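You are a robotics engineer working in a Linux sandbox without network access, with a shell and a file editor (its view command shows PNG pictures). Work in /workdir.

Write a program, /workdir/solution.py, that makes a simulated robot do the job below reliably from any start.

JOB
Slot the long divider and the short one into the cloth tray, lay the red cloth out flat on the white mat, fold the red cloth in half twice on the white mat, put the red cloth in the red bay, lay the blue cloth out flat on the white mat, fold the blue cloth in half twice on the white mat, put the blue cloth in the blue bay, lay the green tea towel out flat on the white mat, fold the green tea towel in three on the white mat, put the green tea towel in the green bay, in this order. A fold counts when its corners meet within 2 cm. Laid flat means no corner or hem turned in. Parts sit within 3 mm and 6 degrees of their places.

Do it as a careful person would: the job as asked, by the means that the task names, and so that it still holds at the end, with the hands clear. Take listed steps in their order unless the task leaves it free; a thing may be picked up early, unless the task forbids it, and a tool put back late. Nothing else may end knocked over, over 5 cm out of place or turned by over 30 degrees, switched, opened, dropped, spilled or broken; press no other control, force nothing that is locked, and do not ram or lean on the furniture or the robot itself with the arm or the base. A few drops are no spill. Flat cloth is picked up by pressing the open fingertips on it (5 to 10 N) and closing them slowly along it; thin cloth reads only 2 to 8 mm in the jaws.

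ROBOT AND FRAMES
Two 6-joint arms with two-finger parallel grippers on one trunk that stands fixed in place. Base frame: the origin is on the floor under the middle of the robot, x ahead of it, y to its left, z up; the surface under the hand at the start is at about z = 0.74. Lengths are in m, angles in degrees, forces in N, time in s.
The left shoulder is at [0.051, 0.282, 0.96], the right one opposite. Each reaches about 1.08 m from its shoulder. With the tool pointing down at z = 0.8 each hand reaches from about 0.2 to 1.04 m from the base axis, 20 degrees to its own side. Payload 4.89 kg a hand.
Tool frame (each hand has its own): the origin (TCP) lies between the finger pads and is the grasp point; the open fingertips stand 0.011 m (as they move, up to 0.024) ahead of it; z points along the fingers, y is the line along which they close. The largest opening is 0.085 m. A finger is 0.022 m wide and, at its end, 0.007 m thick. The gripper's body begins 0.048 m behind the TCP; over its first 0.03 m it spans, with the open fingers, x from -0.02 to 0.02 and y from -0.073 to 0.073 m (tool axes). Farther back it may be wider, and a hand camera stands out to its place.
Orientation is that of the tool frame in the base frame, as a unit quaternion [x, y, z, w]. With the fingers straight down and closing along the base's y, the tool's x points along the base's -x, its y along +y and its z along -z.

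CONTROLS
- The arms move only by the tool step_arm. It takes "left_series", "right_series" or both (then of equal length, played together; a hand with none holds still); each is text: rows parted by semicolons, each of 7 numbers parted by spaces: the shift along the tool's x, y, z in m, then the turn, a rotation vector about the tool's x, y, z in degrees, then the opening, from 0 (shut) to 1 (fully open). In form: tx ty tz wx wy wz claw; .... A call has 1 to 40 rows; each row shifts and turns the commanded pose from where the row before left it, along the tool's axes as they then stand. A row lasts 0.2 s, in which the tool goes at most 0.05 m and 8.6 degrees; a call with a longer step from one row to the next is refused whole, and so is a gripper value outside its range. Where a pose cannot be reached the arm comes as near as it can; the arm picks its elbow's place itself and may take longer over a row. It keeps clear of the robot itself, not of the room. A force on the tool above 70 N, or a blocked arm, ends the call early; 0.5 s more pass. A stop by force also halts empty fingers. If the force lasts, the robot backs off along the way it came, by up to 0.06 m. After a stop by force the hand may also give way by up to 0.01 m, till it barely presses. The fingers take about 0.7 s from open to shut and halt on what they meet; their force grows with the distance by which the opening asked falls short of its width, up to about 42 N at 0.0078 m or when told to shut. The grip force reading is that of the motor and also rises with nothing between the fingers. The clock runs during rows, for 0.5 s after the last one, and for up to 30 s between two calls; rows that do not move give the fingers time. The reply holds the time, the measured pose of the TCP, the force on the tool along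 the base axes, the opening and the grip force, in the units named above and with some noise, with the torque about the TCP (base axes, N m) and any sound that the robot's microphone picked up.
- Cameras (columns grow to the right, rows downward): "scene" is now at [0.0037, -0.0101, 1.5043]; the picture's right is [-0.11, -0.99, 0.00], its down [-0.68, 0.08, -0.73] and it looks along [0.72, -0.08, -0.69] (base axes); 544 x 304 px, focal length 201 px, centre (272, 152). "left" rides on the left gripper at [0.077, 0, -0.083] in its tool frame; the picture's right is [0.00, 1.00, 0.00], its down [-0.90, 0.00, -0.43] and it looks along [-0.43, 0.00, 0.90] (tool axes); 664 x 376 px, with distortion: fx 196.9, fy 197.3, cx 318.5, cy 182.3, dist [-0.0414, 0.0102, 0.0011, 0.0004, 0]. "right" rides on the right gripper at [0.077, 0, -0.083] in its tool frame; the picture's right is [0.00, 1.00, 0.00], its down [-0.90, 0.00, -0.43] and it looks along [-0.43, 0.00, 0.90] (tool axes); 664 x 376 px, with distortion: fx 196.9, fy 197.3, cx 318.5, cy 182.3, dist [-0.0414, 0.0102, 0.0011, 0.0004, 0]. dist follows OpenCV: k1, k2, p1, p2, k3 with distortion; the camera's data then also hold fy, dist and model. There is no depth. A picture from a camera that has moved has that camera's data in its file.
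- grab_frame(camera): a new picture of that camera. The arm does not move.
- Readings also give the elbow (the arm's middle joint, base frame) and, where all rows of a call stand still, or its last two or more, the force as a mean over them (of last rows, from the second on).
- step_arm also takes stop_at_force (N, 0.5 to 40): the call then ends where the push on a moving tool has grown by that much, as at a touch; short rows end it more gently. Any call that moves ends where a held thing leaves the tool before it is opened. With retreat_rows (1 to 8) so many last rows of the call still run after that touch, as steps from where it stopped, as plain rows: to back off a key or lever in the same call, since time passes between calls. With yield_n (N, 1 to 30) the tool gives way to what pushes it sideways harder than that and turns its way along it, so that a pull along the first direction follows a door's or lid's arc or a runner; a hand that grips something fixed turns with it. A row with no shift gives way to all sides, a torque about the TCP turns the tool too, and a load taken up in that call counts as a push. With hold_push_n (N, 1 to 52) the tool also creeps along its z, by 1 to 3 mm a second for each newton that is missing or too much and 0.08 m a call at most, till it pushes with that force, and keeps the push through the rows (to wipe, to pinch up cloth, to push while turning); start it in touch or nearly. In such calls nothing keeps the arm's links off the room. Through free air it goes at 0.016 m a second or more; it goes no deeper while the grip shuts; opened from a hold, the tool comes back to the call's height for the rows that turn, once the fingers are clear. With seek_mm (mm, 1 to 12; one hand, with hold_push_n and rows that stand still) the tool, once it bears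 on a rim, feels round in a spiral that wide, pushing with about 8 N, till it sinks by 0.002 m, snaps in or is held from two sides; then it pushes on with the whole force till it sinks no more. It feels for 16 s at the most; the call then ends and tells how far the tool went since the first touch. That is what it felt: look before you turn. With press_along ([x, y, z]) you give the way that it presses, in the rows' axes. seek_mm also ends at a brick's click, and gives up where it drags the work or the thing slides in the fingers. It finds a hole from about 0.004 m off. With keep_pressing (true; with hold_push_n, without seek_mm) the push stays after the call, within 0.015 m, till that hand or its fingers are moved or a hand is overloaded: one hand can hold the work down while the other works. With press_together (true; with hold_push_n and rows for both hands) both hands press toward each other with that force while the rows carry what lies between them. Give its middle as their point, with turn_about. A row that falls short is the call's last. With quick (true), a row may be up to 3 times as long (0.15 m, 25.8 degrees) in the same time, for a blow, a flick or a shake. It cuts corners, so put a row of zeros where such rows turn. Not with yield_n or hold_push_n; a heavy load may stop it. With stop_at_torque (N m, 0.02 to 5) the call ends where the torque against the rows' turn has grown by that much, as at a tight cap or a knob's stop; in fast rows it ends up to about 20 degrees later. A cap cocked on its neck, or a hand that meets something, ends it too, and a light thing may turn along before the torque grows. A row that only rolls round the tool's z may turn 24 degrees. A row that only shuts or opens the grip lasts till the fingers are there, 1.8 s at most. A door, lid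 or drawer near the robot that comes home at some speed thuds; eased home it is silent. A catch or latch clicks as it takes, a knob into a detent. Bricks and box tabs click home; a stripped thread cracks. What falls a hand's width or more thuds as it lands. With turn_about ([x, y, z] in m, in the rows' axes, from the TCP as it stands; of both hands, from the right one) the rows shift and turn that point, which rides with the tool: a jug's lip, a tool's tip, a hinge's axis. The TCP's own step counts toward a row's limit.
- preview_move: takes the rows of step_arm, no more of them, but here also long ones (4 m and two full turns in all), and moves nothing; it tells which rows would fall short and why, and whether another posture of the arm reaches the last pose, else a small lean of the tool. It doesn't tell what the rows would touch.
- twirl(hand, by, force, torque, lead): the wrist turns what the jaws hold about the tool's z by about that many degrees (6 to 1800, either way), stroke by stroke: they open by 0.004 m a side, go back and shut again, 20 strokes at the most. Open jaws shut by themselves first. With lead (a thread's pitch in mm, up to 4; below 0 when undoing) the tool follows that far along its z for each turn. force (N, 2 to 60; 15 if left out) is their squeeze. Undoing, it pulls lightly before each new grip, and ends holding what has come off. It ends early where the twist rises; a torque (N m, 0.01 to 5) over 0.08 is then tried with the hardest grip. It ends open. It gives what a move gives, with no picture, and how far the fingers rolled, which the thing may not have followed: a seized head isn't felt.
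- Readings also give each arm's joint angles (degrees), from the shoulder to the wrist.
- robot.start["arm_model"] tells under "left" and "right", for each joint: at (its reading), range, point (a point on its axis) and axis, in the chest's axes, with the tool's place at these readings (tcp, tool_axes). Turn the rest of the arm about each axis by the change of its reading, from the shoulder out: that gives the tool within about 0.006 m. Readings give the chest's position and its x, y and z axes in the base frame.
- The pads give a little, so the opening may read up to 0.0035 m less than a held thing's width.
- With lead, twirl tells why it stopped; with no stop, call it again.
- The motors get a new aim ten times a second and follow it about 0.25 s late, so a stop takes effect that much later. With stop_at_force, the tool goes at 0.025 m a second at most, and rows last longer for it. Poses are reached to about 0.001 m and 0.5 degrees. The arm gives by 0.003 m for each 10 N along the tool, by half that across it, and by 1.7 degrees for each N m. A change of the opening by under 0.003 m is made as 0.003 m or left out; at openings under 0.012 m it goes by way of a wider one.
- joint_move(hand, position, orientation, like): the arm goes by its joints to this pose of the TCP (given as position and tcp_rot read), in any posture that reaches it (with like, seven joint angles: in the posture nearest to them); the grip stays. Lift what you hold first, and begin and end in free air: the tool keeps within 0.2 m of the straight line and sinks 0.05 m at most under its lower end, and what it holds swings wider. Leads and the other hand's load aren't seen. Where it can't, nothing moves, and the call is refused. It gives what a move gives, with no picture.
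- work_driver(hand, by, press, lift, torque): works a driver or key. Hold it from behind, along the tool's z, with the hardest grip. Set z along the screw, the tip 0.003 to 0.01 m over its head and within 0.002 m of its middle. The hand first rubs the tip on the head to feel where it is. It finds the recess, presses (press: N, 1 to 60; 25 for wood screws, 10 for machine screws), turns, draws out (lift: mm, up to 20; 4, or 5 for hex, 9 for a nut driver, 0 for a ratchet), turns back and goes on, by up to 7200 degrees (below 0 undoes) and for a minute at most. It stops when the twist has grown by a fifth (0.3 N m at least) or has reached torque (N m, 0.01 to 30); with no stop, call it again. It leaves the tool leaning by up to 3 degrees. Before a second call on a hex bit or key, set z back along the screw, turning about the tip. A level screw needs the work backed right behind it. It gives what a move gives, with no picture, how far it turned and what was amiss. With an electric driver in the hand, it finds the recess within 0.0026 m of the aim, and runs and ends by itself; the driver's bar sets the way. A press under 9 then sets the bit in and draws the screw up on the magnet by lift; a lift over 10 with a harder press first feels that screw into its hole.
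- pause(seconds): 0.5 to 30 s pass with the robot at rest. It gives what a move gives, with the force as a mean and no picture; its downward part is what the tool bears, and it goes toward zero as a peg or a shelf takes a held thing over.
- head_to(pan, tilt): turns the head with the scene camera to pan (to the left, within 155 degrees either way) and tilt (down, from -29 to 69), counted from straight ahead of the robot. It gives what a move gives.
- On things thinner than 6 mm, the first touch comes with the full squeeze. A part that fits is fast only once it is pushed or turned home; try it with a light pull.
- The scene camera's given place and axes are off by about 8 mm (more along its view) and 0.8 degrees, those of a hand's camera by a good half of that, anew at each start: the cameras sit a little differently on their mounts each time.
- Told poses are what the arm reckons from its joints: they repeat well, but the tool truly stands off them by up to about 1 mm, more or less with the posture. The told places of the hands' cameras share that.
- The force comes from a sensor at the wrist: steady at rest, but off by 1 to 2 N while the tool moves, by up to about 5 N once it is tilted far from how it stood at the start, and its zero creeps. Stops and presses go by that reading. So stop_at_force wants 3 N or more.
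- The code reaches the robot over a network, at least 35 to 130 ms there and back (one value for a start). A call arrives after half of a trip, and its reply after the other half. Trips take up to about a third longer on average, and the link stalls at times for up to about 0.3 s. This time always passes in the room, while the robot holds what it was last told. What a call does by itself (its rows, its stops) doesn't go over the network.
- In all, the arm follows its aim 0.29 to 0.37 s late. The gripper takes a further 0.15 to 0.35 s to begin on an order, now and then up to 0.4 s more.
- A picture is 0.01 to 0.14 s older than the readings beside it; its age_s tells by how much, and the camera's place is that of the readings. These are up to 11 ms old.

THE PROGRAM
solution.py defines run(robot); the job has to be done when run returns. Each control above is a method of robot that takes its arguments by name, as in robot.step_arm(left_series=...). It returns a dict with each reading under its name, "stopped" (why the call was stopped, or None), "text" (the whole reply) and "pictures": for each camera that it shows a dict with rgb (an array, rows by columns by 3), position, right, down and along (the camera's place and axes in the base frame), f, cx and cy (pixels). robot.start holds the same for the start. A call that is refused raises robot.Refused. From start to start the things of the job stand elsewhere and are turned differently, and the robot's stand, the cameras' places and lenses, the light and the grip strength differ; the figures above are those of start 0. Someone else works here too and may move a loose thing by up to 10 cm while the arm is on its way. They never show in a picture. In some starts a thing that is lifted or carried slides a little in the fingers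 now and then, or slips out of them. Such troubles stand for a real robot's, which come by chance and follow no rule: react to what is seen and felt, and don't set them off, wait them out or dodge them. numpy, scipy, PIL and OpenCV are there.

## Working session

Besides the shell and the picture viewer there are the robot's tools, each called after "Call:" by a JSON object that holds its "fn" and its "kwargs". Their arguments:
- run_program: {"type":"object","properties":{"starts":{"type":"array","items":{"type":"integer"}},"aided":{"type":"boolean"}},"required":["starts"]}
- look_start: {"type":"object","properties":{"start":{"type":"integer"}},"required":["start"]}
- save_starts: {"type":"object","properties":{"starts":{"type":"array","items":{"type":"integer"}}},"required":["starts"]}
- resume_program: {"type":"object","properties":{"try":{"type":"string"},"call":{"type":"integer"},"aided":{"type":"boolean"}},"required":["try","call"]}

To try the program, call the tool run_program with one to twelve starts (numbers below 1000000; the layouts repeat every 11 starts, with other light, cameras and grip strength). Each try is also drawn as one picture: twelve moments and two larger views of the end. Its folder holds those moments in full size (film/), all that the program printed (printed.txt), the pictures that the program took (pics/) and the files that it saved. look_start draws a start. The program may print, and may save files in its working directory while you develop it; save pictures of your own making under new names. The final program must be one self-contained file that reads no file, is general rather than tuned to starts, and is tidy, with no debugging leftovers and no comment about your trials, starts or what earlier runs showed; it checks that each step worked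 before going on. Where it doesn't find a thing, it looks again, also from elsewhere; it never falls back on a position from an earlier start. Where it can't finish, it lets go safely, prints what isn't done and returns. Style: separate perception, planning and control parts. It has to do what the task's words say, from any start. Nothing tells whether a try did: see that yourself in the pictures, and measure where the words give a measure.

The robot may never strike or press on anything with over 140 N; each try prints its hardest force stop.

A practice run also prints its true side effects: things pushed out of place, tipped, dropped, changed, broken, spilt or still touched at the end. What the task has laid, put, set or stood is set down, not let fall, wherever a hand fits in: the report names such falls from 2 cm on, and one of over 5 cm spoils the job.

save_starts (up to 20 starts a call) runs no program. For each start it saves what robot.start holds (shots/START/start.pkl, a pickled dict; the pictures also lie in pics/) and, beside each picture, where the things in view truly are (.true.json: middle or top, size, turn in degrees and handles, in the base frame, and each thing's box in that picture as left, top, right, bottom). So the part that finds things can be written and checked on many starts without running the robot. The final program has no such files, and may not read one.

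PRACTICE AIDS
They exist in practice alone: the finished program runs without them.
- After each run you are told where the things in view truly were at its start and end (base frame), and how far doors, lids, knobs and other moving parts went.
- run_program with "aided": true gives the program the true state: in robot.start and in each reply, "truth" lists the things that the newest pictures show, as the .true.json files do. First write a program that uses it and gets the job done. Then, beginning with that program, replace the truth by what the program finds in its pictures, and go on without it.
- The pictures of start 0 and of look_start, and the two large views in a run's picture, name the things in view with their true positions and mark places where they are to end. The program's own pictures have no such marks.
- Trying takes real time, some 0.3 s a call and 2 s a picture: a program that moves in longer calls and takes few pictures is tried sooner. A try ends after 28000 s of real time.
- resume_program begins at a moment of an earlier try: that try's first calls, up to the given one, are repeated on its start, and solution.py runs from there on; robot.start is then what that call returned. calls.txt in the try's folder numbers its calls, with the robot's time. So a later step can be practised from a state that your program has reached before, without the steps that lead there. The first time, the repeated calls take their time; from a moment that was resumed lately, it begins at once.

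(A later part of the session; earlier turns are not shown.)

```bash
cd /workdir/dev; cat dbg.py draw.py devlib.py xf.py x13.py x14.py load.py seq.py res.sh sum.sh
```

```text
# ---- development only ----
import time, pickle, traceback
np.set_printoptions(precision=3,suppress=True,linewidth=200)
_LOG=[None]; _N=[0]; _T0=time.time(); _H=[None]
def log(*a):
    if _LOG[0] is None: _LOG[0]=open('log.txt','w')
    print(*a,file=_LOG[0],flush=True)
_call0=Hands.call
_ARMS={}
def _gap(H):
    if not _ARMS: _ARMS.update({h:ArmModel(H.robot.start['arm_model'][h],np.array(H.robot.start['chest position'])) for h in SIDES})
    a,b=(_ARMS[h].posture(H.pose(h)) for h in SIDES); d=np.linalg.norm(a.balls[:,None]-b.balls[None],axis=2)-a.radii[:,None]-b.radii[None]
    return f"GAP {d.min():.3f} {tuple(int(i) for i in np.unravel_index(d.argmin(),d.shape))}" if d.min()<0.04 else ''
_EV=[None]
def ev(kind,**k):
    if _EV[0] is None: _EV[0]=open('events.pkl','wb')
    pickle.dump(dict(k,ev=kind,n=_N[0],poses={h:(p.p,p.R) for h,p in _H[0].poses().items()},open={h:_H[0].opening(h) for h in SIDES},truth=_H[0].state.get('truth')),_EV[0]); _EV[0].flush()
def _call(self,control,**k):
    _H[0]=self
    t=time.time(); c=self.state['clock']; r=_call0(self,control,**k); _N[0]+=1
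    s=self.state
    extra=[l for l in r['text'].split('\n') if not l.startswith(('clock','left_','right_','chest','head','left joints','right joints','taken','hardest','stops so'))]
    log(f"[{_N[0]}] {control} {k.get('camera','')} {time.time()-t:.0f}s t={s['clock']}",
        *[f"{h[0]}:{np.array(s[h+'_position'])} o={s[h+'_opening']} F={s[h+'_force']}" for h in SIDES if h+'_series' in k],' | '.join(extra)[:230],_gap(self))
    if control=='grab_frame':
        d=dict(r['pictures'][k['camera']]); rgb=d.pop('rgb')
        cv2.imwrite(f"g{_N[0]:04d}_{k['camera']}.png",rgb[...,::-1])
        m=self.mount.get(k['camera'])
        pickle.dump(dict(cam=d,truth=r.get('truth'),mount=None if m is None else (m.p,m.R),state={a:b for a,b in s.items() if a.startswith(SIDES)}),open(f"g{_N[0]:04d}_{k['camera']}.pkl",'wb'))
    return r
Hands.call=_call
def truth(name):
    for t in _H[0].state.get('truth') or []:
        if t['name'].startswith(name) and 'bay' not in t['name'].replace(name,'') and 'gun' not in t['name']: return t
def show(name,tag=''):
    t=truth(name); ev(tag,colour=name)
    if t is None: return
    c=np.array(t['own_corners']); log('    *',tag,name,'open',t['lies_open'],c.tolist(),'sides',np.linalg.norm(c-np.roll(c,-1,0),axis=1),'top',t['top_z'])
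    return c
def draw(pic,o,t=None,holds=(),text='',half=0.22,z=0.742):
    g=Grid(o.centre,half,0.001); im=pic.sample(pic.rgb,g.points(z)); im=(255*(np.clip(im,0,255)/255)**0.75).astype(np.uint8)[...,::-1].copy()
    P=lambda q:tuple(int(v) for v in g.to_pixels(q))
    cv2.polylines(im,[g.to_pixels(o.points).astype(np.int32)],True,(0,255,255),1)
    for c in o.corners():
        cv2.line(im,P(c.at),P(c.at-0.012*c.inward),(255,0,255),1); cv2.putText(im,f'{c.likeness*100:.0f}',P(c.at-0.02*c.inward+[0.005,-0.01]),0,0.5,(120,0,120),1)
    if t:
        for q in t['own_corners']: cv2.circle(im,P(q),3,(0,255,0),-1)
        text=f"{text} op {t['lies_open']} A{o.area*1e4:.0f}"
    for k,h in enumerate(holds):
        col=(255,200,0) if k==0 else (200,200,200)
        for q in h.places: cv2.circle(im,P(q),9 if k==0 else 4,col,2 if k==0 else 1)
        if len(h.places)==2: cv2.line(im,P(h.places[0]),P(h.places[1]),col,1)
        if k==0: text+=f' {h.kind} {h.promise:.2f}'
    cv2.putText(im,text,(3,im.shape[0]-6),0,0.6,(0,0,0),3); cv2.putText(im,text,(3,im.shape[0]-6),0,0.6,(255,255,255),1)
    return im

STARTS={0: [0.6675, 0.2465, 1.0654], 1: [0.6712, 0.2277, 0.9949], 2: [0.6816, 0.1825, 0.9824], 3: [0.6405, 0.3532, 1.0058], 4: [0.7074, 0.3465, 0.9877], 5: [0.6525, 0.363, 0.9832], 6: [0.6418, 0.0818, 1.0111], 7: [0.5961, 0.2202, 1.0212], 8: [0.5319, 0.2737, 0.9953], 9: [0.5954, 0.0459, 0.9921], 10: [0.6101, 0.248, 1.0794]}
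def which(robot): return min(STARTS,key=lambda k:length(np.array(STARTS[k])-robot.start['left_position']))
CL={'red':Cloth('red cloth','red',0.245,0.245),'blue':Cloth('blue cloth','blue',0.245,0.245),'green':Cloth('green tea towel','green',0.345,0.245)}
CUR=[None]
def aided_setup(robot):
    H=Hands(robot); _H[0]=H; st=robot.start
    reach=Reach({h:ArmModel(st['arm_model'][h],np.array(st['chest position'])) for h in SIDES})
    mat=np.array(truth('white mat')['top']); reach.wall_y=mat[1]-0.56
    bench=Bench(mat[:2],0.0,np.array([0.29,0.38]),0.742,0.572)
    W=ClothHandler(H,Mover(H,reach),bench); W.note=lambda tag:show(CUR[0].colour,tag)
    return W
def snap(W,o,move=None,text=''):
    cv2.imwrite(f'd{_N[0]:04d}.png',draw(W.pictures[1],o,truth(CUR[0].colour),[move.hold] if move else [],text))
def resumed(robot,src):
    import glob
    W=aided_setup(robot)
    for s in SIDES: W.hands.mount[s]=Pose(*pickle.load(open(sorted(glob.glob(f'/workdir/runs/{src}/g*_{s}.pkl'))[-1],'rb'))['mount'])
    return W
def corners(C): return np.array(truth(C.colour)['own_corners'])
def tip_pose(tip,R,claw=0.0): return Pose(tip-finger_reach(claw)*R[:,2],R)
def spots_for(W,hold):
    ch=[c for sides in itertools.permutations(SIDES,len(hold.places)) for c in W.planner.pinch_choices(hold,sides)[:1]]
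    if not ch: raise Setback('no pose')
    return min(ch,key=lambda c:c[0])[1]
def spread_log(C,tag):
    c=corners(C); show(C.colour,tag); log('      rel',((c-c.mean(0))*1000).round().astype(int).tolist(),'max',round(max(length((a-b)[:2]) for a in c for b in c)*1000))
def look(W,sides):
    for s in sides: W.hands.look(s)
def drape(W,C,spots,d,hang,end,roll,drag=0.05,low=0.008,pics=True):
    """lift the held ridge, then lay it down drawing along d so that the middle of the hands ends at end"""
    H=W.hands; z=W.bench.mat_z; d=at_height(d,0)
    tips={s:at_height((p.p+finger_reach(0)*p.R[:,2])[:2],z) for s,p in spots.items()}; mid=np.mean(list(tips.values()),axis=0); end=at_height(end,z)
    def at(m,h,r): return {s:tip_pose(m+tips[s]-mid+h*UP,turn(np.cross(UP,d),r)@spots[s].R) for s in spots}
    H.move(dict(at(mid,hang+0.02,0),speed=0.15),dict(rows=1)); spread_log(C,'hang')
    if pics: look(W,spots)
    start=end-d*(hang+drag)
    H.move(dict(at(start,hang+0.02,0),speed=0.15),dict(at(start+d*0.015,hang-0.003,roll*0.3),speed=0.1),dict(at(start+d*(0.04+drag),hang-0.04,roll*0.6),speed=0.12),dict(at(end,low,roll),speed=0.12),dict(rows=1))
    spread_log(C,'laid')
    if pics: look(W,spots)
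    H.move({s+'_claw':0.15 for s in spots},dict({s:H.pose(s).backed(0.035).raised(0.004) for s in spots},speed=0.1),{s:H.pose(s).backed(0.04).raised(0.07) for s in spots})
    spread_log(C,'released')
def iron(W,C,places,d,press=3,claw=0.0,layers=1):
    H=W.hands
    spots=spots_for(W,Hold('crease',places,unit(d),0.1,layers=layers,claw=claw)); push=W.mover.touch(spots,claw)
    n=max(1,int(length(d)/0.006))
    H.nudge({s:[((push[s]-press)/ARM_STIFFNESS*UP,claw),(0*UP,claw)]+[(at_height(d/n,0),claw)]*n+[(0*UP,claw)] for s in spots})
    H.move({s:H.pose(s).raised(0.05) for s in spots}); show(C.colour,'ironed')
def flat_tool(W,side,place,d,claw=0.0,lean=0):
    """fingertips on a place, their long edge across the direction d"""
    best=None
    for flip,pitch,skew in itertools.product((90,-90),(0,10,-10,20,-20,30,-30),(0,20,-20,45,-45,90)):
        R=tool_down(bearing(d)+flip+skew,pitch); pose=Pose(at_height(place,W.bench.height_at(place)+touch_height(R,claw)),R)
        if W.reach.fits(side,pose) and W.reach.fits(side,pose.backed(0.05)):
            c=(pitch/15)**2+(skew/40)**2+(W.reach.arms[side].posture(pose).wrist_roll/300)**2
            yield c,pose
def pin_wipe(W,C,pin,a,b,press=2.0,claw=0.0):
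    H=W.hands; opts=[]
    for sp,sw in itertools.permutations(SIDES):
        A=sorted(flat_tool(W,sp,pin,b-a),key=lambda o:o[0])[:20]; B=sorted(flat_tool(W,sw,a,b-a,claw),key=lambda o:o[0])[:20]
        opts+=[(0.3*c1+c2,{sp:p1,sw:p2},sp,sw) for c1,p1 in A for c2,p2 in B if W.reach.fits(sw,p2.shifted(at_height(b-a,0))) and W.reach.apart({sp:p1,sw:p2})>0.025]
    _,spots,sp,sw=min(opts,key=lambda o:o[0]); push=W.mover.touch(spots,claw); n=int(length(b-a)/0.008)
    H.nudge({sp:[((push[sp]-8)/ARM_STIFFNESS*UP,claw)]+[(0*UP,claw)]*(n+2), sw:[((push[sw]-press)/ARM_STIFFNESS*UP,claw),(0*UP,claw)]+[(at_height((b-a)/n,0),claw)]*n+[(0*UP,claw)]})
    H.move({s:H.pose(s).raised(0.05) for s in spots}); show(C.colour,'wiped')
def slide(W,C,at,steps,press=6.0,claw=1.0,tag=''):
    """press at a place, then go through (xy, spin) steps"""
    H=W.hands; best=None
    for side,yaw in itertools.product(SIDES,range(-180,180,15)):
        z=W.bench.mat_z+touch_height(tool_down(0),claw)
        poses=[Pose(at_height(xy,z),tool_down(yaw+sp)) for xy,sp in [(at,0)]+steps]
        if all(W.reach.fits(side,p) for p in poses):
            rolls=np.array([W.reach.arms[side].posture(p).wrist_roll for p in poses])
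            if abs(np.diff(rolls)).max()>150: continue
            c=abs(rolls).max()/300+length(at-W.reach.arms[side].base[:2])
            if best is None or c<best[0]: best=(c,side,poses)
    _,side,poses=best
    push=W.mover.touch({side:poses[0]},claw); log('push',push)
    z=H.pose(side).p[2]; show(C.colour,'pressed')
    for p in poses[1:]:
        z=H.pose(side).p[2]
        H.move(dict({side:Pose(at_height(p.p,z),p.R)},speed=0.1),dict(rows=2),hold_push_n=press); H.look('scene'); show(C.colour,'step')
    H.move({side:H.pose(side).raised(0.05)})
def run(robot):
  try:
    W=resumed(robot,'013_start2'); H=W.hands; C=CUR[0]=CL['red']; c=corners(C)[:,:2]; show('red','start'); work=W.bench.mat
    o=W.view(C,work); snap(W,o,None,'start')
    for over in (0.03,0.07):
      q=o.quad(); miss=[np.linalg.norm(o.points-p,axis=1).min() for p in q]; k=int(np.argmax(miss)); log(miss); u=unit(q[k]-q.mean(0)); h=miss[k]
      if h<0.015: break
      at=q.mean(0)-0.03*u; spin=wrap(180-bearing(u)); mid=W.bench.mat+[0.03,0]
      out=np.array([0.572+0.173+0.03-2*h-over,mid[1]]); log('h',h,'out',out,'spin',spin)
      slide(W,C,at,[(mid,spin/2),(mid,spin),(out,spin),(mid,spin),(W.bench.mat+0.03*heading(45)[:2],spin+45)])
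      o=W.view(C,work); snap(W,o,None,'slid')
  except Exception: log(traceback.format_exc())
  log('real',time.time()-_T0)
def do_slide(W,C,at,along,steps,press=6.0):
    H=W.hands; side,poses=W.planner.sliding(at,along,steps)
    W.mover.touch({side:poses[0]},1.0); z=H.pose(side).p[2]
    H.move(*[{side:Pose(at_height(p.p,z),p.R),'speed':0.1} for p in poses[1:]],dict(rows=1),hold_push_n=press)
    H.move({side:H.pose(side).raised(0.05)})
def twist(W,C,o,spin,to,along=None):
    q=o.quad(); c=q.mean(0); a=bearing(max((q[1]-q[0],q[2]-q[1]),key=length)) if along is None else along
    do_slide(W,C,c,a,carried(c,to,0,spin)); o=W.view(C,W.bench.mat); snap(W,o,None,f'tw{spin:.0f}'); show(C.colour,'twisted'); return o
def longdir(o):
    q=o.quad(); return bearing(max((q[1]-q[0]+q[2]-q[3],q[2]-q[1]+q[3]-q[0]),key=length))
def rolled_release(W,S):
    H=W.hands
    H.move({s+'_claw':0.15 for s in S},dict({s:H.pose(s).backed(0.035).raised(0.004) for s in S},speed=0.1),{s:H.pose(s).backed(0.04).raised(0.07) for s in S})
def zfold(W,C,o):
    H=W.hands; q=o.quad(); moves=[]
    for k in range(4):
        a0,a1,b1,b0=np.roll(q,-k,0)
        if length(a1-a0)<length(b0-a0):
            e=(a0+(b0-a0)/3,a1+(b1-a1)/3); u=unit(e[1]-e[0])
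            h=Hold('crease',(e[0]+0.018*u,e[1]-0.018*u),left_of(u),length(b0+b1-a0-a1)/6-0.016,claw=0.4,slide=0,press=6)
            m=W.planner.fit(h,list(W.planner.pleating(h)),tries=12); log('zplan',m and m.cost)
            if m: moves.append(m)
    m=min(moves,key=lambda m:m.cost); S=m.rig.spots; snap(W,o,m,'z')
    W.pinch(S,m.hold.press,m.hold.claw); H.look('scene'); show(C.colour,'pinched')
    for i,st in enumerate(m.course.rise+m.course.fall):
        H.move(dict(m.rig.poses(st),speed=0.1))
        if i in (2,4,5,6):
            for s in S: H.look(s)
            log('   step',i,st.middle); show(C.colour,'z')
    rolled_release(W,S); o=W.view(C,W.bench.mat); snap(W,o,None,'zdone'); show(C.colour,'zdone'); return o
def run(robot):
  try:
    W=resumed(robot,'013_start15'); H=W.hands; C=CUR[0]=CL['green']; show('green','start'); mat=W.bench.mat
    o=W.view(C,mat); snap(W,o,None,'start')
    o=twist(W,C,o,wrap(90-longdir(o),180),mat)
    if abs(wrap(90-longdir(o),180))>4 or length(o.centre-mat)>0.01: o=twist(W,C,o,wrap(90-longdir(o),180),mat)
    o=zfold(W,C,o)
    q=o.quad(); mids=(q+np.roll(q,-1,0))/2; e=mids[np.argmin(mids[:,0])]; out=unit(e-q.mean(0))
    bay=Pose(at_height(mat+[0.03+0.0815,-0.37],0.744),np.eye(3))
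    h=Hold('stack',(e-0.032*out,),out,0.245-0.045,layers=3,claw=0.5,slide=0,press=10)
    m=W.planner.fit(h,list(W.planner.stowing(h,bay,(90,-90))),tries=18,leeway=10); S=m.rig.spots; log('stow',m.cost,m.course.fall[-1],list(S))
    W.pinch(S,h.press,h.claw); look(W,S); show(C.colour,'pinched')
    W.follow(m.rig.path(m.course.rise[:3]),0.12); H.look('scene'); H.look('left'); spread_log(C,'hang')
    W.follow(m.rig.path(m.course.rise[3:]+m.course.fall),0.12); look(W,S); spread_log(C,'laid')
    H.move({'right_claw':0.35},dict(rows=1),{'right':H.pose('right').raised(0.1)})
    W.mover.look_at('right',bay.p,[0,30,-30],steepness=75); spread_log(C,'stowed')
  except Exception: log(traceback.format_exc())
  log('real',time.time()-_T0)
def FAKE_CLOTHS(s):
    c=s.mat[:2]+np.array([[1,1],[-1,1],[-1,-1],[1,-1]])*[0.1225,0.1725]
    s.T['green tea towel'].update(own_corners=np.c_[c,[0.743]*4].tolist())
    return [('green',c)]
import sys, os, pickle, json, glob
PARTS=sorted(glob.glob('/workdir/dev/p[0-9]*.py'))
for f in PARTS: exec(compile(open(f).read(),f,'exec'))
np.set_printoptions(precision=3,suppress=True,linewidth=200)
def start(i): return pickle.load(open(f'/workdir/shots/{i}/start.pkl','rb'))
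def shot(path,mount=True):
    path=path.rsplit('.',1)[0]
    d=pickle.load(open(path+'.pkl','rb')); d['cam']['rgb']=cv2.imread(path+'.png')[...,::-1].copy()
    p=Picture(d['cam'],Pose(*d['mount']) if mount and d.get('mount') is not None else None); p.truth={t['name']:t for t in d['truth'] or []}; p.state=d['state']; p.name=path
    return p
def tile(ims,cols):
    H=max(i.shape[0] for i in ims);W=max(i.shape[1] for i in ims)
    ims=[cv2.copyMakeBorder(i,0,H-i.shape[0]+2,0,W-i.shape[1]+2,0) for i in ims]
    while len(ims)%cols: ims.append(ims[0]*0)
    return np.vstack([np.hstack(ims[r:r+cols]) for r in range(0,len(ims),cols)])
def truths(i):
    T={}
    for f in glob.glob(f'/workdir/shots/{i}/pics/*.true.json'):
        d=json.load(open(f)); d=d if isinstance(d,list) else d.get('things',d)
        for t in d: T[t['name']]=t
    return T
def reach_of(i):
    st=start(i); r=Reach({h:ArmModel(st['arm_model'][h],np.array(st['chest position'])) for h in SIDES}); r.wall_y=truths(i)['white mat']['top'][1]-0.56; return r
def events(path):
    out=[]
    with open(path+'/events.pkl','rb') as f:
        try:
            while True:
                e=pickle.load(f); e['T']={t['name']:t for t in e['truth'] or []}; out.append(e)
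        except EOFError: pass
    return out
NAMES={'red':'red cloth','blue':'blue cloth','green':'green tea towel'}
def own(e,c=None): return np.array(e['T'][NAMES[c or e['colour']]]['own_corners'])
def opn(e,c=None): return e['T'][NAMES[c or e['colour']]]['lies_open']
def topz(e,c=None): return e['T'][NAMES[c or e['colour']]]['top_z']
def runs(r): return sorted(glob.glob(f'/workdir/runs/{r}_start*'),key=lambda p:int(p.split('start')[1]))
def dataset(*names):
    D=sum((pickle.load(open(f'/workdir/sets/{n}.pkl','rb')) for n in names),[])
    for d in D:
        g=Grid(d['centre'],0.3,0.001); d['o']=Outline(np.unpackbits(d['mask']).reshape(600,600)>0,g,d['whole'])
        d['C']=Cloth('',d['colour'],0.345 if d['colour']=='green' else 0.245,0.245)
    return D
# seq.py RUN SIZE COLS start:first:last ...   (drawn rounds)
import sys
exec(open('/workdir/dev/load.py').read())
run,size,cols=sys.argv[1],int(sys.argv[2]),int(sys.argv[3]); ims=[]
for a in sys.argv[4:]:
    s,i,j=map(int,a.split(':'))
    row=[cv2.resize(cv2.imread(f),(size,size),interpolation=cv2.INTER_AREA) for f in sorted(glob.glob(f'/workdir/runs/{run}_start{s}/d*.png'))[i:j]]
    ims+=row+[row[0]*0]*(-len(row)%cols)
cv2.imwrite('/workdir/v/a.png',tile(ims,cols))
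#!/bin/bash
# shows the newest run's log and tiles its drawn pictures
cd /workdir; r=$(ls -d runs/* | sort | tail -1); echo $r; grep -v "^\[" $r/log.txt | cut -c1-${1:-230}; grep "^\[" $r/log.txt | grep -i "stopped\|out of\|short" | cut -c1-260 | head
python3 - $r <<'P'
exec(open('/workdir/dev/load.py').read())
ims=[cv2.imread(f) for f in sorted(glob.glob(sys.argv[1]+'/d*.png'))]
cv2.imwrite('/tmp/a.png',tile(ims,min(4,len(ims))))
P
#!/bin/bash
for d in $(ls -d runs/$1_start* | sort -V); do echo -n "$(basename $d | cut -d t -f3): "; grep -v '^\[' $d/log.txt | awk '/ plan /{printf "%s(%s)",$2,$3; l=0; p=1} /\* lifted/{l=1} /   fold /{printf "FOLD"} /\* (view|fold1|fold2|folded|stowed)/{printf "%s %s ",(p&&!l)?"X":"",$5; p=0} /^real/{printf "| %ds",$2} /^[A-Za-z.]*(Error|Setback)/{printf "%s ",$0}'; echo; done
```

```bash
cd /workdir/dev; cat p4c_parts.py; sed -n 1,45p p2d_parts.py
```

```text
class DividerHandler:
    """Finds the dividers, picks them up, passes them to the right hand and slots them into the tray."""

    def __init__(self, hands, mover, bench):
        self.hands, self.mover, self.bench = hands, mover, bench
        self.reach = mover.reach
        self.planner = DividerPlanner(self.reach, bench)
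        self.tray = Pose(at_height(bench.mat + turn(UP, bench.yaw)[:2, :2] @ [0.03, -0.37], TABLE_Z), turn(UP, bench.yaw))
        self.grip = None            # how the divider in work is held
        self.last_seen = {}         # where each divider was when a hand last had it
        self.stands = []            # where dividers stood in a stand, which looks much like one lying down

    def note(self, tag, *things):
        pass

    def look_at_face(self, side, pose, askew=0.0, **how):
        facing = wrap(bearing(pose.R[:, 0]) + 90, 180)
        return self.mover.look_at(side, pose.p, [facing + askew + k for k in (0, 15, -15, 30, -30, 50, -50)], **how)

    def look_at_tray(self, colours, bearings=(-35, 40)):
        """Updates the tray's pose from the labels of these colours; returns the pictures."""
        pictures = []
        for yaw, distance in [(yaw, 0.24) for yaw in bearings] + [(0, 0.36), (70, 0.3), (-70, 0.3)]:
            pictures += self.mover.look_at("right", self.tray.p, [yaw, yaw - 15, yaw + 15], distance=distance, steepness=72)
            tray = len(pictures) >= len(bearings) and find_tray(pictures, self.tray, colours)
            if tray:
                self.tray = tray
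                return pictures
        raise Setback("the tray was not found")

    def search(self, divider, middle, lying):
        """The pose of a divider near a place, seen first from afar and then from close by, or None."""
        side = SIDES[bool(lying and middle[1] < self.bench.mat[1] + 0.05)]
        self.mover.rest(other_side(side))
        pictures = [p for yaw in (-25, 20) for p in self.mover.look_at(side, middle, [yaw, yaw - 20, yaw + 20], distance=0.4,
                                                                       steepness=65 if lying else 50)]
        tried = list(self.stands) if lying else []
        for rough, _ in pictures and find_divider(pictures, divider, middle, 0.25, lying):
            if all(length((rough.p - place)[:2]) > 0.05 for place in tried):
                tried.append(rough.p)
                close = self.look_at_face(side, rough, 20, steepness=42) + self.look_at_face(side, rough, -20, steepness=80 if lying else 66)
                for pose, sure in close and find_divider(close, divider, rough.p, 0.12, lying):
                    if sure and 0.58 < pose.p[0] < 1.2 and abs(pose.p[1] - self.bench.mat[1]) < 0.52:
                        return ribs_down(close, divider, pose) if lying else pose
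        return None

    def locate(self, divider):
        """The pose of a divider that is in no hand."""
        places = [(self.bench.mat + shift, False) for shift in ([0.27, 0.25], [0.24, 0.33], [0.3, 0.1], [0.05, 0.0])]
        if divider.name in self.last_seen:
            near = self.last_seen[divider.name][:2]
            if length(near - self.tray.p[:2]) < TRAY_HALF and self.seated(divider):
                return self.tray @ divider.seat
            places = [(near + shift, lying) for shift in ([0, 0], [0.04, 0.08]) for lying in (False, True)] + places[:1]
        for middle, lying in places:
            pose = self.search(divider, at_height(middle, TABLE_Z), lying)
            if pose:
                return pose
        raise Setback(f"the {divider.name} was not found")

    def has_hold(self, grip):
        low, high = (0.04, 0.055) if grip.on_edges else (0.0008, 0.006)
        return low < self.hands.opening(grip.side) < high

    def held_pose(self):
        return self.hands.pose(self.grip.side) @ self.grip.tool.inverse()

    def check_hold(self, divider):
        self.last_seen[divider.name] = self.held_pose().p
        if not self.has_hold(self.grip):
            raise Setback(f"the {self.grip.side} hand does not hold the {divider.name}")

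    def close_on(self, divider, grip, seen, held):
        """Brings the open fingers over the top edge of a divider that is seen at one pose and shuts them for holding it at another."""
        hands, side, tool = self.hands, grip.side, held @ grip.tool
        claw = side + "_claw"
        self.mover.go({side: tool.backed(0.07)}, settle=True, **{claw: 1.0})
        if not top_edge_shows(hands.look(side), divider, seen):
            raise Setback(f"the {divider.name} is no longer where it was")
        hands.move({claw: 0.36}, {side: tool.backed(0.034)}, dict(rows=2))
        if hands.move({side: tool.backed(-0.002)}, stop_at_force=5):
            hands.move({side: tool.backed(0.07)})
            raise Setback(f"the fingers met something on their way to the {divider.name}")
        hands.move({side: tool, claw: 0.15, "rows": 5}, dict(rows=3))
        self.note("half shut", divider, held)
        hands.move({claw: 0.0})
        self.note("shut", divider, held)

    def carry(self, divider, tools, speed=0.14):
        stopped = self.hands.move(*[{self.grip.side: tool, "speed": speed} for tool in tools], dict(rows=2))
        self.check_hold(divider)
        if stopped:
            raise Setback(f"carrying the {divider.name} was cut short: {stopped}")

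    def measure(self, divider):
        """Corrects the grip by what the other hand's camera sees."""
        grip, pose, pictures = self.grip, self.held_pose(), []
        spread = [0.01, 0.005, 0, 5, 0, 6] if grip.on_edges else [0.01, 0, 0.01, 0, 6, 0]
        for askew in (0, 25, -25, 50, -50):
            pictures += self.look_at_face(other_side(grip.side), pose, askew, distance=0.2, steepness=75 if grip.on_edges else 45)
            self.check_hold(divider)
            seen, agree = fit_pose(pictures[-2:], [divider.panel], pose, spread, (0.03, 0.012, 0.006, 0.003, 0.002))
            self.note("measured", divider, seen, agree)
            if np.fmax(agree[1], agree[3]) > 0.6 and agree[2] > 0.6 and len(pictures) > grip.on_edges:
                self.grip = Grip(grip.side, seen.inverse() @ self.hands.pose(grip.side))
                return
        raise Setback(f"the {divider.name} is not to be seen in the hand")

    def pick_standing(self, divider, pose):
        in_stand = pose.p[2] > TABLE_Z + (PLATE_HEIGHT + STAND_FLOOR) / 2 and length(pose.p - self.tray.p) > TRAY_HALF
        grip, poses = self.planner.pick(divider, pose, in_stand)
        self.stands += [pose.p] * bool(in_stand)
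        self.mover.rest(other_side(grip.side))
        self.close_on(divider, grip, pose, poses[0])
        self.grip = grip
        self.check_hold(divider)
        self.carry(divider, [pose @ grip.tool for pose in poses[1:3]], speed=0.04)
        self.carry(divider, [poses[3] @ grip.tool])

    def pick_lying(self, divider, pose):
        """Takes a lying divider by its edges; where the fingers cannot get round it, only draws it to a freer place."""
        hands, plan = self.hands, self.planner.pick_lying(divider, pose, self.tray)
        self.last_seen[divider.name] = pose.p
        if plan is None:
            side, tool, shift = self.planner.draw_free(divider, pose, self.tray)
            push = self.mover.touch({side: tool}, 0.0, slack=0.012)[side]
            hands.nudge({side: [((push - 5) / ARM_STIFFNESS * UP, 0.0)] + [(shift / 12, 0.0)] * 12 + [(0.04 * UP, 0.0)]})
            return
        side, tool = plan
        push = self.mover.touch({side: tool}, EDGE_CLAW)[side]
        claws = np.linspace(EDGE_CLAW, PLATE_HEIGHT / MAX_OPENING, 5)
        rises = np.diff(finger_reach(claws)) + push / ARM_STIFFNESS / 4
        hands.nudge({side: [(rise * UP, claw) for rise, claw in zip(rises, claws[1:])] + [(0 * UP, 0.45), (0 * UP, 0.0)]})
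        self.grip = Grip(side, pose.inverse() @ hands.pose(side))
        self.note("edges", divider, pose)
        self.check_hold(divider)
        self.carry(divider, [pose @ self.grip.tool for pose in self.planner.lifted(self.grip, pose)], speed=0.06)

    def hand_over(self, divider):
        """Passes the divider to the other hand."""
        giver = self.grip.side
        self.mover.rest(other_side(giver))
        for _ in range(3):
            plan = self.planner.handover(divider, self.grip, self.held_pose())
            if plan is None:
                raise Setback(f"the {divider.name} cannot be passed on")
            way, take = plan
            self.carry(divider, way)
            expected = self.held_pose()
            self.measure(divider)
            if length(expected.p - self.held_pose().p) < 0.012:
                break
        self.close_on(divider, take, self.held_pose(), self.held_pose())
        if not self.has_hold(take):
            raise Setback(f"the {take.side} hand missed the {divider.name}")
        self.hands.move({giver + "_claw": self.hands.opening(giver) / MAX_OPENING + 0.35}, {giver: self.hands.pose(giver).backed(0.07)})
        self.grip = take

    def feel_down(self, divider, aim):
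        """Lowers the divider past the rim step by step; returns None if it is in, else the end (1 or -1; 0 for both) that met something."""
        hands, side = self.hands, self.grip.side
        for height in (0.037, 0.036):
            self.carry(divider, [aim.raised(height) @ self.grip.tool], speed=0.05)
        self.note("over", divider, self.held_pose())
        force, torque = hands.force(side), hands.torque(side)
        for height in (0.031, 0.029, 0.027, 0.024, 0.02):
            hands.nudge({side: [((aim.p[2] + height - self.held_pose().p[2]) * UP, 0.0)] + [(0 * UP, 0.0)] * 3})
            push, twist = (hands.force(side) - force)[2], (hands.torque(side) - torque) @ aim.R[:, 1]
            self.note("step", divider, self.held_pose(), height, push, twist)
            if push > 5 or abs(twist) > 0.14:
                return -np.sign(twist) * (abs(twist) > 0.03 * push)
        return None

    def insert(self, divider):
        """Brings the divider over its slots, lowers it into them, trying beside its aim where it meets the rim, and lets go."""
        hands, side = self.hands, self.grip.side
        self.mover.rest(other_side(side))
        for _ in range(3):
            way, seat = self.planner.to_seat(divider, self.grip, self.held_pose(), self.tray)
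            self.carry(divider, way)
            pictures = [hands.look(side)]
            if tray_is_at(pictures[0], self.tray):
                break
            self.note("tray moved", divider, self.held_pose())
            self.carry(divider, [hands.pose(side).shifted([-0.04, 0.05, 0.04])])
            self.tray = find_tray(pictures + [hands.look(side)], self.tray, list(BAYS)) or self.tray
        along = 0.0
        for aside in (0.0, 0.0, 0.0, 0.0025, 0.0025, -0.0025, -0.0025):
            aim = seat.shifted(seat.R @ [along, aside, 0])
            end = self.feel_down(divider, aim)
            if end is None:
                break
            along -= 0.0015 * end
        else:
            raise Setback(f"the {divider.name} does not find its slots")
        hands.nudge({side: [(-0.002 * UP, 0.0)] * 14}, stop_at_force=10)
        self.check_hold(divider)
        self.note("down", divider, self.held_pose())
        if self.held_pose().p[2] - seat.p[2] > 0.004:
            raise Setback(f"the {divider.name} sticks in its slots")
        hands.move({side + "_claw": 0.3}, {side: hands.pose(side).raised(0.08)})
        self.grip = None

    def seated(self, divider):
        """Whether the divider is seen to stand at its seat."""
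        facing = wrap(bearing((self.tray @ divider.seat).R[:, 1]), 180)
        pictures = self.look_at_tray(list(BAYS), (-35, 40) if abs(facing) < 45 else (-70, 70))
        return stands_at(pictures, divider, self.tray @ divider.seat)

    def regroup(self):
        """After a setback, lifts the hands clear; a hand that still holds the divider keeps it."""
        hands = self.hands
        self.grip = self.grip if self.grip and self.has_hold(self.grip) else None
        for side in SIDES:
            pose, keeps = hands.pose(side), self.grip and self.grip.side == side
            if not keeps:
                hands.move({side + "_claw": max(hands.claw[side], hands.opening(side) / MAX_OPENING + 0.3)}, {side: pose.backed(0.05)})
            elif self.held_pose().p[2] < CARRY_Z - 0.01:
                hands.move({side: pose.raised(CARRY_Z - self.held_pose().p[2]), "speed": 0.06})

    def show(self, divider):
        """Brings the held divider upright over the mat, where the other hand's camera sees its face."""
        pose = self.held_pose()
        if length(pose.p - self.planner.meeting) > 0.13 or abs(pose.R[0, 1]) < 0.85:
            self.mover.rest(other_side(self.grip.side))
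            self.carry(divider, self.planner.to_mat(self.grip, pose))

    def advance(self, divider):
        """Takes the next step with a divider; returns whether it is now in its slots."""
        if self.grip is None:
            pose = self.locate(divider)
            self.note("located", divider, pose)
            (self.pick_standing if abs(pose.R[2, 2]) > 0.8 else self.pick_lying)(divider, pose)
        elif not self.grip.suits_slotting():
            self.hand_over(divider)
        else:
            self.show(divider)
            self.measure(divider)
            if self.grip.suits_slotting():
                self.insert(divider)
                return self.seated(divider)
        return False

    def put_down(self):
        """Sets a divider that is still held down on the mat."""
        if self.grip:
            hands, side = self.hands, self.grip.side
            self.mover.rest(other_side(side))
            hands.move(*[{side: tool, "speed": 0.14} for tool in self.planner.to_mat(self.grip, self.held_pose())])
            hands.move({side: hands.pose(side).raised(TABLE_Z - CARRY_Z)}, stop_at_force=4)
            hands.move({side + "_claw": 1.0}, {side: hands.pose(side).backed(0.08)})
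            self.grip = None

    def slot(self, divider):
        """Slots one divider into the tray."""
        troubles = [f"the {divider.name} is not seen in its slots"]
        self.look_at_tray(list(BAYS), (0, 80, -80))
        for _ in range(18):
            try:
                if self.advance(divider):
                    return
            except Setback as setback:
                troubles.append(str(setback))
                self.note("setback", divider, self.tray, setback)
                self.regroup()
                if troubles.count(str(setback)) == 4:
                    break
        self.put_down()
        raise Setback(troubles[-1])


# --- Tray and dividers ---------------------------------------------------------------

PLATE_HEIGHT, PLATE_THICKNESS = 0.05, 0.003
TRAY_FLOOR, TRAY_RIM, STAND_FLOOR = 0.004, 0.035, 0.006     # heights over the table
TRAY_HALF = 0.16            # from the tray's middle to its walls
LABEL_SIZE = (0.040, 0.110)
BAYS = {"red": (-0.0775, 0.08), "blue": (-0.0775, -0.08), "green": (0.0815, 0.0)}   # a label lies in each bay's middle


@dataclass
class Panel:
    """A flat rectangle of a thing, by its corners in the thing's own frame; its colour may also be "dark"."""
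    corners: np.ndarray
    colour: str
    thickness: float = 0.0

    def points(self, along, across):
        """A raster on the panel; along and across run from -1 to 1 between its edges."""
        a, b, _, d = self.corners
        return (b + d) / 2 + np.reshape(along, (1, -1, 1)) * (a - b) / 2 + np.reshape(across, (-1, 1, 1)) * (a - d) / 2


@dataclass
class Divider:
    """A plate whose x runs along it and whose z is up; seat is its place in the frame of the tray's floor."""
    name: str
    length: float
    seat: Pose

    @property
    def panel(self):
        signs = np.array([[1, 0, 1], [-1, 0, 1], [-1, 0, -1], [1, 0, -1]])
        return Panel(signs * [self.length / 2, 0, PLATE_HEIGHT / 2], "dark", PLATE_THICKNESS)


DIVIDERS = (Divider("long divider", 0.314, Pose(np.array([0.004, 0, 0.025]), turn(UP, 90))),
            Divider("short divider", 0.158, Pose(np.array([-0.0773, 0, 0.025]), np.eye(3))))


def label(colour):
    signs = np.array([[1, 1, 0], [-1, 1, 0], [-1, -1, 0], [1, -1, 0]])
    return Panel(at_height(BAYS[colour], 0) + signs * at_height(LABEL_SIZE, 0) / 2, colour)
```

```bash
cd /workdir/dev; cat x9.py x11.py; cat fake2.py
```

```text
import os
RNG=np.random.default_rng(int.from_bytes(os.urandom(4),'little'))
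def pick(*a): return a[int(RNG.integers(len(a)))]
def real_setup(robot):
    H=Hands(robot); _H[0]=H; st=robot.start
    reach=Reach({h:ArmModel(st['arm_model'][h],np.array(st['chest position'])) for h in SIDES}); M=Mover(H,reach)
    b=survey(H,M); log('  survey',b,truth('white mat'))
    W=ClothHandler(H,M,b); W.note=lambda tag:show(CUR[0].colour,tag)
    return W
PINCH={'A':(0.015,0.28,0),'B':(0.015,0.45,0.015),'C':(0.012,0.40,0),'E':(0.008,0.45,0),'D':(0.017,0.34,0)}
VAR={}
def variant():
    global HEM_INSET
    VAR.update(pinch=pick(*PINCH),press=pick(2.5,5.0),release=pick('plain','high','roll')); HEM_INSET=PINCH[VAR['pinch']][0]
def release(self,move,d=None):
    H=self.hands; v=VAR['release'] if move.hold.kind in('hem','part','fold') else 'plain'
    if d is None: d=at_height(turn(UP,move.fall[-1][2])[:2,:2]@move.hold.outward,0)
    S=list(move.spots); P={s:H.pose(s) for s in S}
    if v=='roll':
        Q={s:Pose(P[s].p+0.014*d+0.002*UP,turn(np.cross(UP,d),32)@P[s].R) for s in S}
        if all(self.reach.fits(s,Q[s]) for s in S) and self.reach.apart({**H.poses(),**Q})>0.015:
            return H.move(Q,dict(rows=1),{s+'_claw':0.3 for s in S},dict({s:Q[s].backed(0.03).raised(0.01) for s in S},speed=0.1),dict({s:P[s].raised(0.07) for s in S}))
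        VAR['release']=v='plain'
    if v=='plain': return self.let_go(S)
    if v=='high': H.move(dict({s:P[s].raised(0.012).shifted(-0.004*d) for s in S},speed=0.1),dict(rows=1),{s+'_claw':0.9 for s in S},dict(rows=1),{s:P[s].backed(0.06) for s in S})
ClothHandler.release=release
_hh=hem_holds; _th=tip_holds
def _filter(hs,C):
    c=np.array(truth(C.colour)['own_corners'])[:,:2]
    for h in hs:
        h.claw,h.slide=PINCH[VAR['pinch']][1:]
        for p in h.places[:2 if h.kind=='hem' else 1]:
            if not np.linalg.norm(c-p,axis=1).min()<0.04: h.promise*=0.35
    return hs
def hem_holds(o,C): return _filter(_hh(o,C),C)
def tip_holds(o,C): return _filter(_th(o,C),C)
def corners(C): return np.array(truth(C.colour)['own_corners'])
def spots_for(W,hold):
    ch=[c for sides in itertools.permutations(SIDES) for c in W.planner.pinch_choices(hold,sides)[:1]]
    if not ch: raise Setback('no pose')
    return min(ch,key=lambda c:c[0])[1]
def wipe(W,C,places,d,press,layers,tag):
    H=W.hands; claw=0.3
    spots=spots_for(W,Hold('crease',places,unit(d),0.1,layers=layers,claw=claw)); push=W.touch(spots,claw); W.note('prewipe')
    n=int(length(d)/0.005)
    H.nudge({s:[((push[s]-press)/ARM_STIFFNESS*UP,claw),(0*UP,claw)]+[(at_height(d/n,0),claw)]*n+[(0*UP,claw)] for s in spots})
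    H.move({s:H.pose(s).raised(0.05) for s in spots}); ev('wipe',d=d,press=press,layers=layers,tag=tag,push=push); log('   wipe',tag,d,press,push); W.note('wiped')
def near_far(c):
    o=np.argsort(c[:,0]); a,b=o[:2],o[2:]
    return a[np.argsort(c[a,1])],b[np.argsort(c[b,1])]
def fold_tests(W,C,o,work):
    H=W.hands; c=corners(C)[:,:2]; near,far=near_far(c)
    sgn=pick(1,-1) if C.colour=='red' else 0
    if sgn and RNG.random()<0.6:
        k=np.argsort(sgn*c[:,1])[2:]; wipe(W,C,tuple(c[i]+0.04*unit(c.mean(0)-c[i]) for i in k),np.array([0,sgn*0.02]),pick(1.5,4.0),1,'drag')
        o=W.view(C,work); snap(W,o,None,'dragged'); c=corners(C)[:,:2]
    variant(); src,dst=pick((near,far),(far,near))
    u=unit(c[dst].mean(0)-c[src].mean(0)); v=unit(c[src[1]]-c[src[0]]); L=length(c[dst].mean(0)-c[src].mean(0))
    hold=Hold('fold',(c[src[0]]+HEM_INSET*u+0.015*v,c[src[1]]+HEM_INSET*u-0.015*v),-u,L,claw=PINCH[VAR['pinch']][1],slide=PINCH[VAR['pinch']][2])
    spots=spots_for(W,hold); move=Move(hold,spots,[],[],0); snap(W,o,move,'fold '+VAR['pinch']+VAR['release'])
    if not W.pinch(spots,VAR['press'],hold.claw,at_height(u*hold.slide,0)): W.note('missed'); return W.let_go(spots)
    rig=Rig(W.reach,{s:H.pose(s) for s in spots}); z=W.bench.mat_z; a=c[src].mean(0); h=L/2-0.03
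    steps=[(rig.middle+0.01*u,z+0.025,0),(a+u*L*0.3,z+0.72*h,0),(a+u*L/2,z+h,0),(a+u*L*0.68,z+0.72*h,0),(a+u*(L-0.04),z+0.022,0),(a+u*(L-0.03),z+0.008,0)]
    W.follow(rig.path(steps),0.1); W.note('foldlaid'); W.release(move,at_height(u,0)); ev('fold',var=dict(VAR),src=src,dst=dst,u=u); log('   fold',VAR)
    o=W.view(C,work); W.note('folded'); snap(W,o,None,'folded')
    for _ in range(2):
        c=corners(C)[:,:2]; p=pick(1.5,4.0); sg=pick(1,-1)
        wipe(W,C,(c[dst[0]]-0.055*u+0.035*v,c[dst[1]]-0.055*u-0.035*v),u*sg*0.02,p,2,f'top{sg}')
    o=W.view(C,work); snap(W,o,None,'wiped')
    for _ in range(3):
        c=corners(C)[:,:2]; ins,claw=pick((0.015,0.28),(0.03,0.28),(0.045,0.4)); p=pick(1.0,2.5)
        hold=Hold('hem',(c[src[0]]-ins*u+0.018*v,c[src[1]]-ins*u-0.018*v),u,C.short-ins,layers=2,claw=claw)
        m=W.planner.plan(hold,o.centre,C)
        if m is None: return
        W.note('pretop'); ok=W.pinch(m.spots,p,claw); op=[H.opening(s) for s in m.spots]; P={s:H.pose(s) for s in m.spots}
        if ok: H.move(dict({s:P[s].raised(0.06).shifted(at_height(-0.02*u,0)) for s in P},speed=0.12))
        ev('top',ins=ins,claw=claw,press=p,src=src,dst=dst,op=op); log('   top',ins,claw,p,op); W.note('toplift'); z=corners(C)[:,2]
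        if ok and z[dst].max()<0.752:
            rig=Rig(W.reach,m.spots); W.follow(rig.path(m.rise[1:]),0.18); W.follow(rig.path(m.fall),0.15); return W.let_go(P)
        if ok: H.move(dict({s:P[s].raised(0.006) for s in P},speed=0.12))
        W.let_go(P)
def run(robot):
    k=which(robot); log('layout',k); C=CUR[0]=CL['green' if k in (0,3,7,10) else 'red']
    try:
        W=real_setup(robot); H=W.hands
        work=W.bench.mat+[0,np.clip(-0.02-W.bench.mat[1],-0.06,0.06)*(C.colour=='red')]; at=W.bench.mat+([-0.02,0.26] if C.colour=='red' else [-0.04,0.44]); tried=[]; hems=0
        while time.time()-_T0<1900 and _N[0]<(150 if os.getcwd()=='/tmp/fk' else 9999):
          try:
            o=W.view(C,at); W.note('view'); at=work
            if o is None: log('   none'); at=np.array(truth(C.colour)['centre'][:2]); continue
            op=truth(C.colour)['lies_open']; hems+=op>0.85
            if C.colour=='red' and op>0.93 and hems>=3 or os.getcwd()=='/tmp/fk' and len(tried)==2: hems=0; tried.append('fold'); fold_tests(W,C,o,work); continue
            variant(); m=W.choose(o,C,tried); tried.append(m.hold.kind); snap(W,o,m,f"{k} {VAR['pinch']}{VAR['release'][0]}")
            log('   plan',m.hold.kind,round(m.hold.promise,2),'cost',round(m.cost,2),'spin',round(m.fall[0][2]),'draw',round(wrap(bearing(m.hold.outward)+m.fall[0][2])),list(m.spots),VAR)
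            ev('plan',hold=dict(vars(m.hold)),spots={s:(p.p,p.R) for s,p in m.spots.items()},var=dict(VAR),spin=m.fall[0][2])
            W.lift_and_lay(m,C,VAR['press']); ev('done',var=dict(VAR))
          except (Setback,TypeError): log(traceback.format_exc()); W.let_go(SIDES)
    except Exception: log(traceback.format_exc())
    log('real',time.time()-_T0)
import os

def dnote(self,tag,D,pose,*rest):
    t=truth(D.name); ev(tag,divider=D.name,pose=(pose.p,pose.R)); st=truth('divider stand'); tr=truth('cloth tray')
    err='' if t is None else f"err {(pose.R.T@(pose.p-t['centre'])*1000).round(1)} yaw {wrap(bearing(pose.R[:,0])-t['yaw'],180):.1f} pitch {np.degrees(pose.R[2,0]):.1f} up {pose.R[2,2]:.2f} true {t['centre']} {t['yaw']} {t.get('tilt')}"
    log('    *',tag,D.name,pose.p,err,*[round(r,3) if isinstance(r,float) else r for r in rest],*(['| stand',st and (st['centre'],st['yaw'],st['tilt']),'tray',tr and (tr['centre'],tr['yaw']),self.tray.p,round(bearing(self.tray.R[:,0]),2)] if tag in('located','over','tray moved','shut') else []))
DividerHandler.note=dnote
_carry0=DividerHandler.carry; _DROP={}
def _carry(self,D,tools,speed=0.14):
    if len(tools)>2 and D.name in _DROP:
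        _DROP[D.name][0]-=1
        if _DROP[D.name][0]<0:
            share=_DROP.pop(D.name)[1]; _carry0(self,D,tools[:max(1,int(len(tools)*share))],speed); c=self.grip.side+'_claw'
            log('  FORCED DROP'); self.hands.move({c:0.3},dict(rows=3),{c:0.0}); self.check_hold(D)
    _carry0(self,D,tools,speed)
DividerHandler.carry=_carry
def run(robot):
    global END_IN,END_DEPTH
    try:
        H=Hands(robot); _H[0]=H; st=robot.start
        reach=Reach({h:ArmModel(st['arm_model'][h],np.array(st['chest position'])) for h in SIDES}); M=Mover(H,reach)
        b=survey(H,M); log('  survey',b,truth('white mat'))
        P=DividerHandler(H,M,b); log(os.getcwd()); rng=np.random.default_rng(int(st['pictures']['left']['rgb'].sum()))
        for D in DIVIDERS: _DROP[D.name]=[int(rng.integers(2)),rng.uniform(0.3,1.0)]
        if rng.random()<0.5: END_IN,END_DEPTH=0.028,0.019
        log('  variant',END_IN,_DROP)
        for D in DIVIDERS: P.slot(D); log('   result',D.name,truth(D.name))
        M.rest(*SIDES); H.look('scene')
    except Exception: log(traceback.format_exc()); H.look('left'); H.look('right'); H.look('scene')
    log('real',time.time()-_T0)
# kinematic stand-in with a ray-cast picture: python3 dev/fake2.py START [flat]
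import sys,os,pickle,glob,json,types,numpy as np,cv2
m=types.ModuleType('sol'); sys.modules['sol']=m
os.makedirs('/tmp/fk',exist_ok=True); os.chdir('/tmp/fk')
exec(compile(open('/workdir/solution.py').read(),'/workdir/solution.py','exec'),m.__dict__)
globals().update({k:getattr(m,k) for k in 'Pose Rotation turn UP Picture at_height bearing length BAYS'.split()})
class Fake:
    class Refused(Exception): pass
    def __init__(s,i):
        s.start=pickle.load(open(f'/workdir/shots/{i}/start.pkl','rb')); s.st={k:v for k,v in s.start.items() if k!='pictures'}; s.T={}
        for f in glob.glob(f'/workdir/shots/{i}/pics/*.true.json'):
            d=json.load(open(f)); d=d if isinstance(d,list) else d.get('things',d)
            for t in d: s.T[t['name']]=t
        s.mat=np.array(s.T['white mat']['top']); s.plates={n:Pose(np.array(s.T[n]['centre']),turn(UP,s.T[n]['yaw'])) for n in ('long divider','short divider')}; s.held={}
        s.mount={}; s.rays={}
        for h in ('left','right'):
            d=s.start['pictures'][h]; p=Picture(d); s.mount[h]=s.pose(h).inverse()@p.told
            v,u=np.indices(d['rgb'].shape[:2]); s.rays[h]=p.rays(np.dstack([u,v]))@p.pose.R
        s.st.update(stopped=None,text=''); s.up(); s.start['truth']=s.st['truth']
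        s.cloths=getattr(m,'FAKE_CLOTHS',lambda s:[])
    def pose(s,h): return Pose(np.array(s.st[h+'_position']),Rotation.from_quat(s.st[h+'_tcp_rot']).as_matrix())
    def up(s):
        for n,p in s.plates.items(): s.T[n].update(centre=p.p.round(4).tolist(),yaw=bearing(p.R[:,0]))
        s.st['truth']=list(s.T.values())
    def step_arm(s,**k):
        for h in ('left','right'):
            if h+'_series' not in k: continue
            P=s.pose(h); rows=k[h+'_series'].split(';'); assert len(rows)<=40; q=3 if k.get('quick') else 1
            for r in rows:
                v=np.array(r.split(),float); assert np.linalg.norm(v[:3])<=0.05*q and np.linalg.norm(v[3:6])<=8.6*q,v
                P=P@m.small_pose(v)
                if v[6]>0.05:
                    o=s.held.pop(h,None)
                    if o and s.plates[o[0]].p[2]>0.8 and not any(x[0]==o[0] for x in s.held.values()):
                        p=s.plates[o[0]]; s.plates[o[0]]=Pose(at_height(p.p,0.745),turn(UP,bearing(p.R[:,0])+20)@turn([1,0,0],90))
                elif h not in s.held:
                    for n,p in s.plates.items():
                        b=p.inverse()@(P@[0,0,0.012])
                        if abs(P.R[:,1]@p.R[:,2])>0.9 and abs(b[1])<0.02 and abs(b[2])<0.01: s.held[h]=(n,P.inverse()@p)
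                        elif abs(b[1])<0.012 and abs(b[2])<0.03 and abs(b[0])<s.T[n]['size'][0]/2:
                            y=P.R[:,1]*np.sign(P.R[:,1]@p.R[:,1]); R=Rotation.align_vectors([y],[p.R[:,1]])[0].as_matrix()@p.R
                            s.held[h]=(n,P.inverse()@Pose(P@[0,0,0.012]-R@(b*[1,0,1]),R))
                if h in s.held:
                    n,g=s.held[h]
                    if (P@g).p[2]<0.769 and n=='x': break
                    s.plates[n]=P@g
            s.st.update({h+'_position':P.p.round(4).tolist(),h+'_tcp_rot':Rotation.from_matrix(P.R).as_quat().tolist(),h+'_opening':max(0.05 if h in s.held and abs(s.held[h][1].R[1,2])>0.9 else 0.002 if h in s.held else 0,round(v[6]*0.085,4)),h+'_force':[0,0,round(max(0,0.7665-P.p[2])*3300,1)]})
        s.st['clock']=round(s.st['clock']+0.2*len(rows)+0.5,1); s.up()
        return dict(s.st)
    def pause(s,**k): return dict(s.st)
    head_to=pause
    def grab_frame(s,camera):
        d=dict(s.start['pictures'][camera])
        if camera!='scene':
            C=s.pose(camera)@s.mount[camera]; r=s.rays[camera]@C.R.T; im=np.zeros(r.shape,np.float32)+(190,182,160)
            def on(z): return (C.p+r*((z-C.p[2])/np.minimum(r[...,2:],-1e-3)))[...,:2]
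            im[(abs(on(0.742)-s.mat[:2])<(0.145,0.19)).all(-1)]=205
            t=on(0.744)-s.mat[:2]-[0.03,-0.37]; im[(abs(t)<0.16).all(-1)]=(125,130,135)
            for c,col in (('red',(200,60,60)),('blue',(50,100,190)),('green',(60,160,90))): im[(abs(t-BAYS[c])<(0.02,0.055)).all(-1)]=col
            for col,poly in s.cloths(s):
                t=on(0.745); im[np.all([(t-a)@m.left_of(b-a)>0 for a,b in zip(poly,np.roll(poly,-1,0))],axis=0)]={'red':(170,50,50),'blue':(40,70,150),'green':(50,130,70)}[col]
            for n,p in s.plates.items():
                o=p.inverse()@C.p; e=r@p.R+1e-12; h=np.array([s.T[n]['size'][0]/2,0.0015,0.025]); a,b=(-h-o)/e,(h-o)/e
                hit=(np.minimum(a,b).max(-1)<np.maximum(a,b).min(-1))&(np.maximum(a,b).min(-1)>0); im[hit]=50
                q=o+e*np.minimum(a,b).max(-1)[...,None]
                if n[0]=='l': im[hit&(abs(q[...,0])<0.003)&(q[...,2]<0.005)]=25
            d.update(rgb=cv2.GaussianBlur(im,(0,0),0.7).astype(np.uint8),position=C.p,right=C.R[:,0],down=C.R[:,1],along=C.R[:,2])
        return dict(pictures={camera:d},truth=s.st['truth'],text='')
m.run(Fake(int(sys.argv[1])))
```

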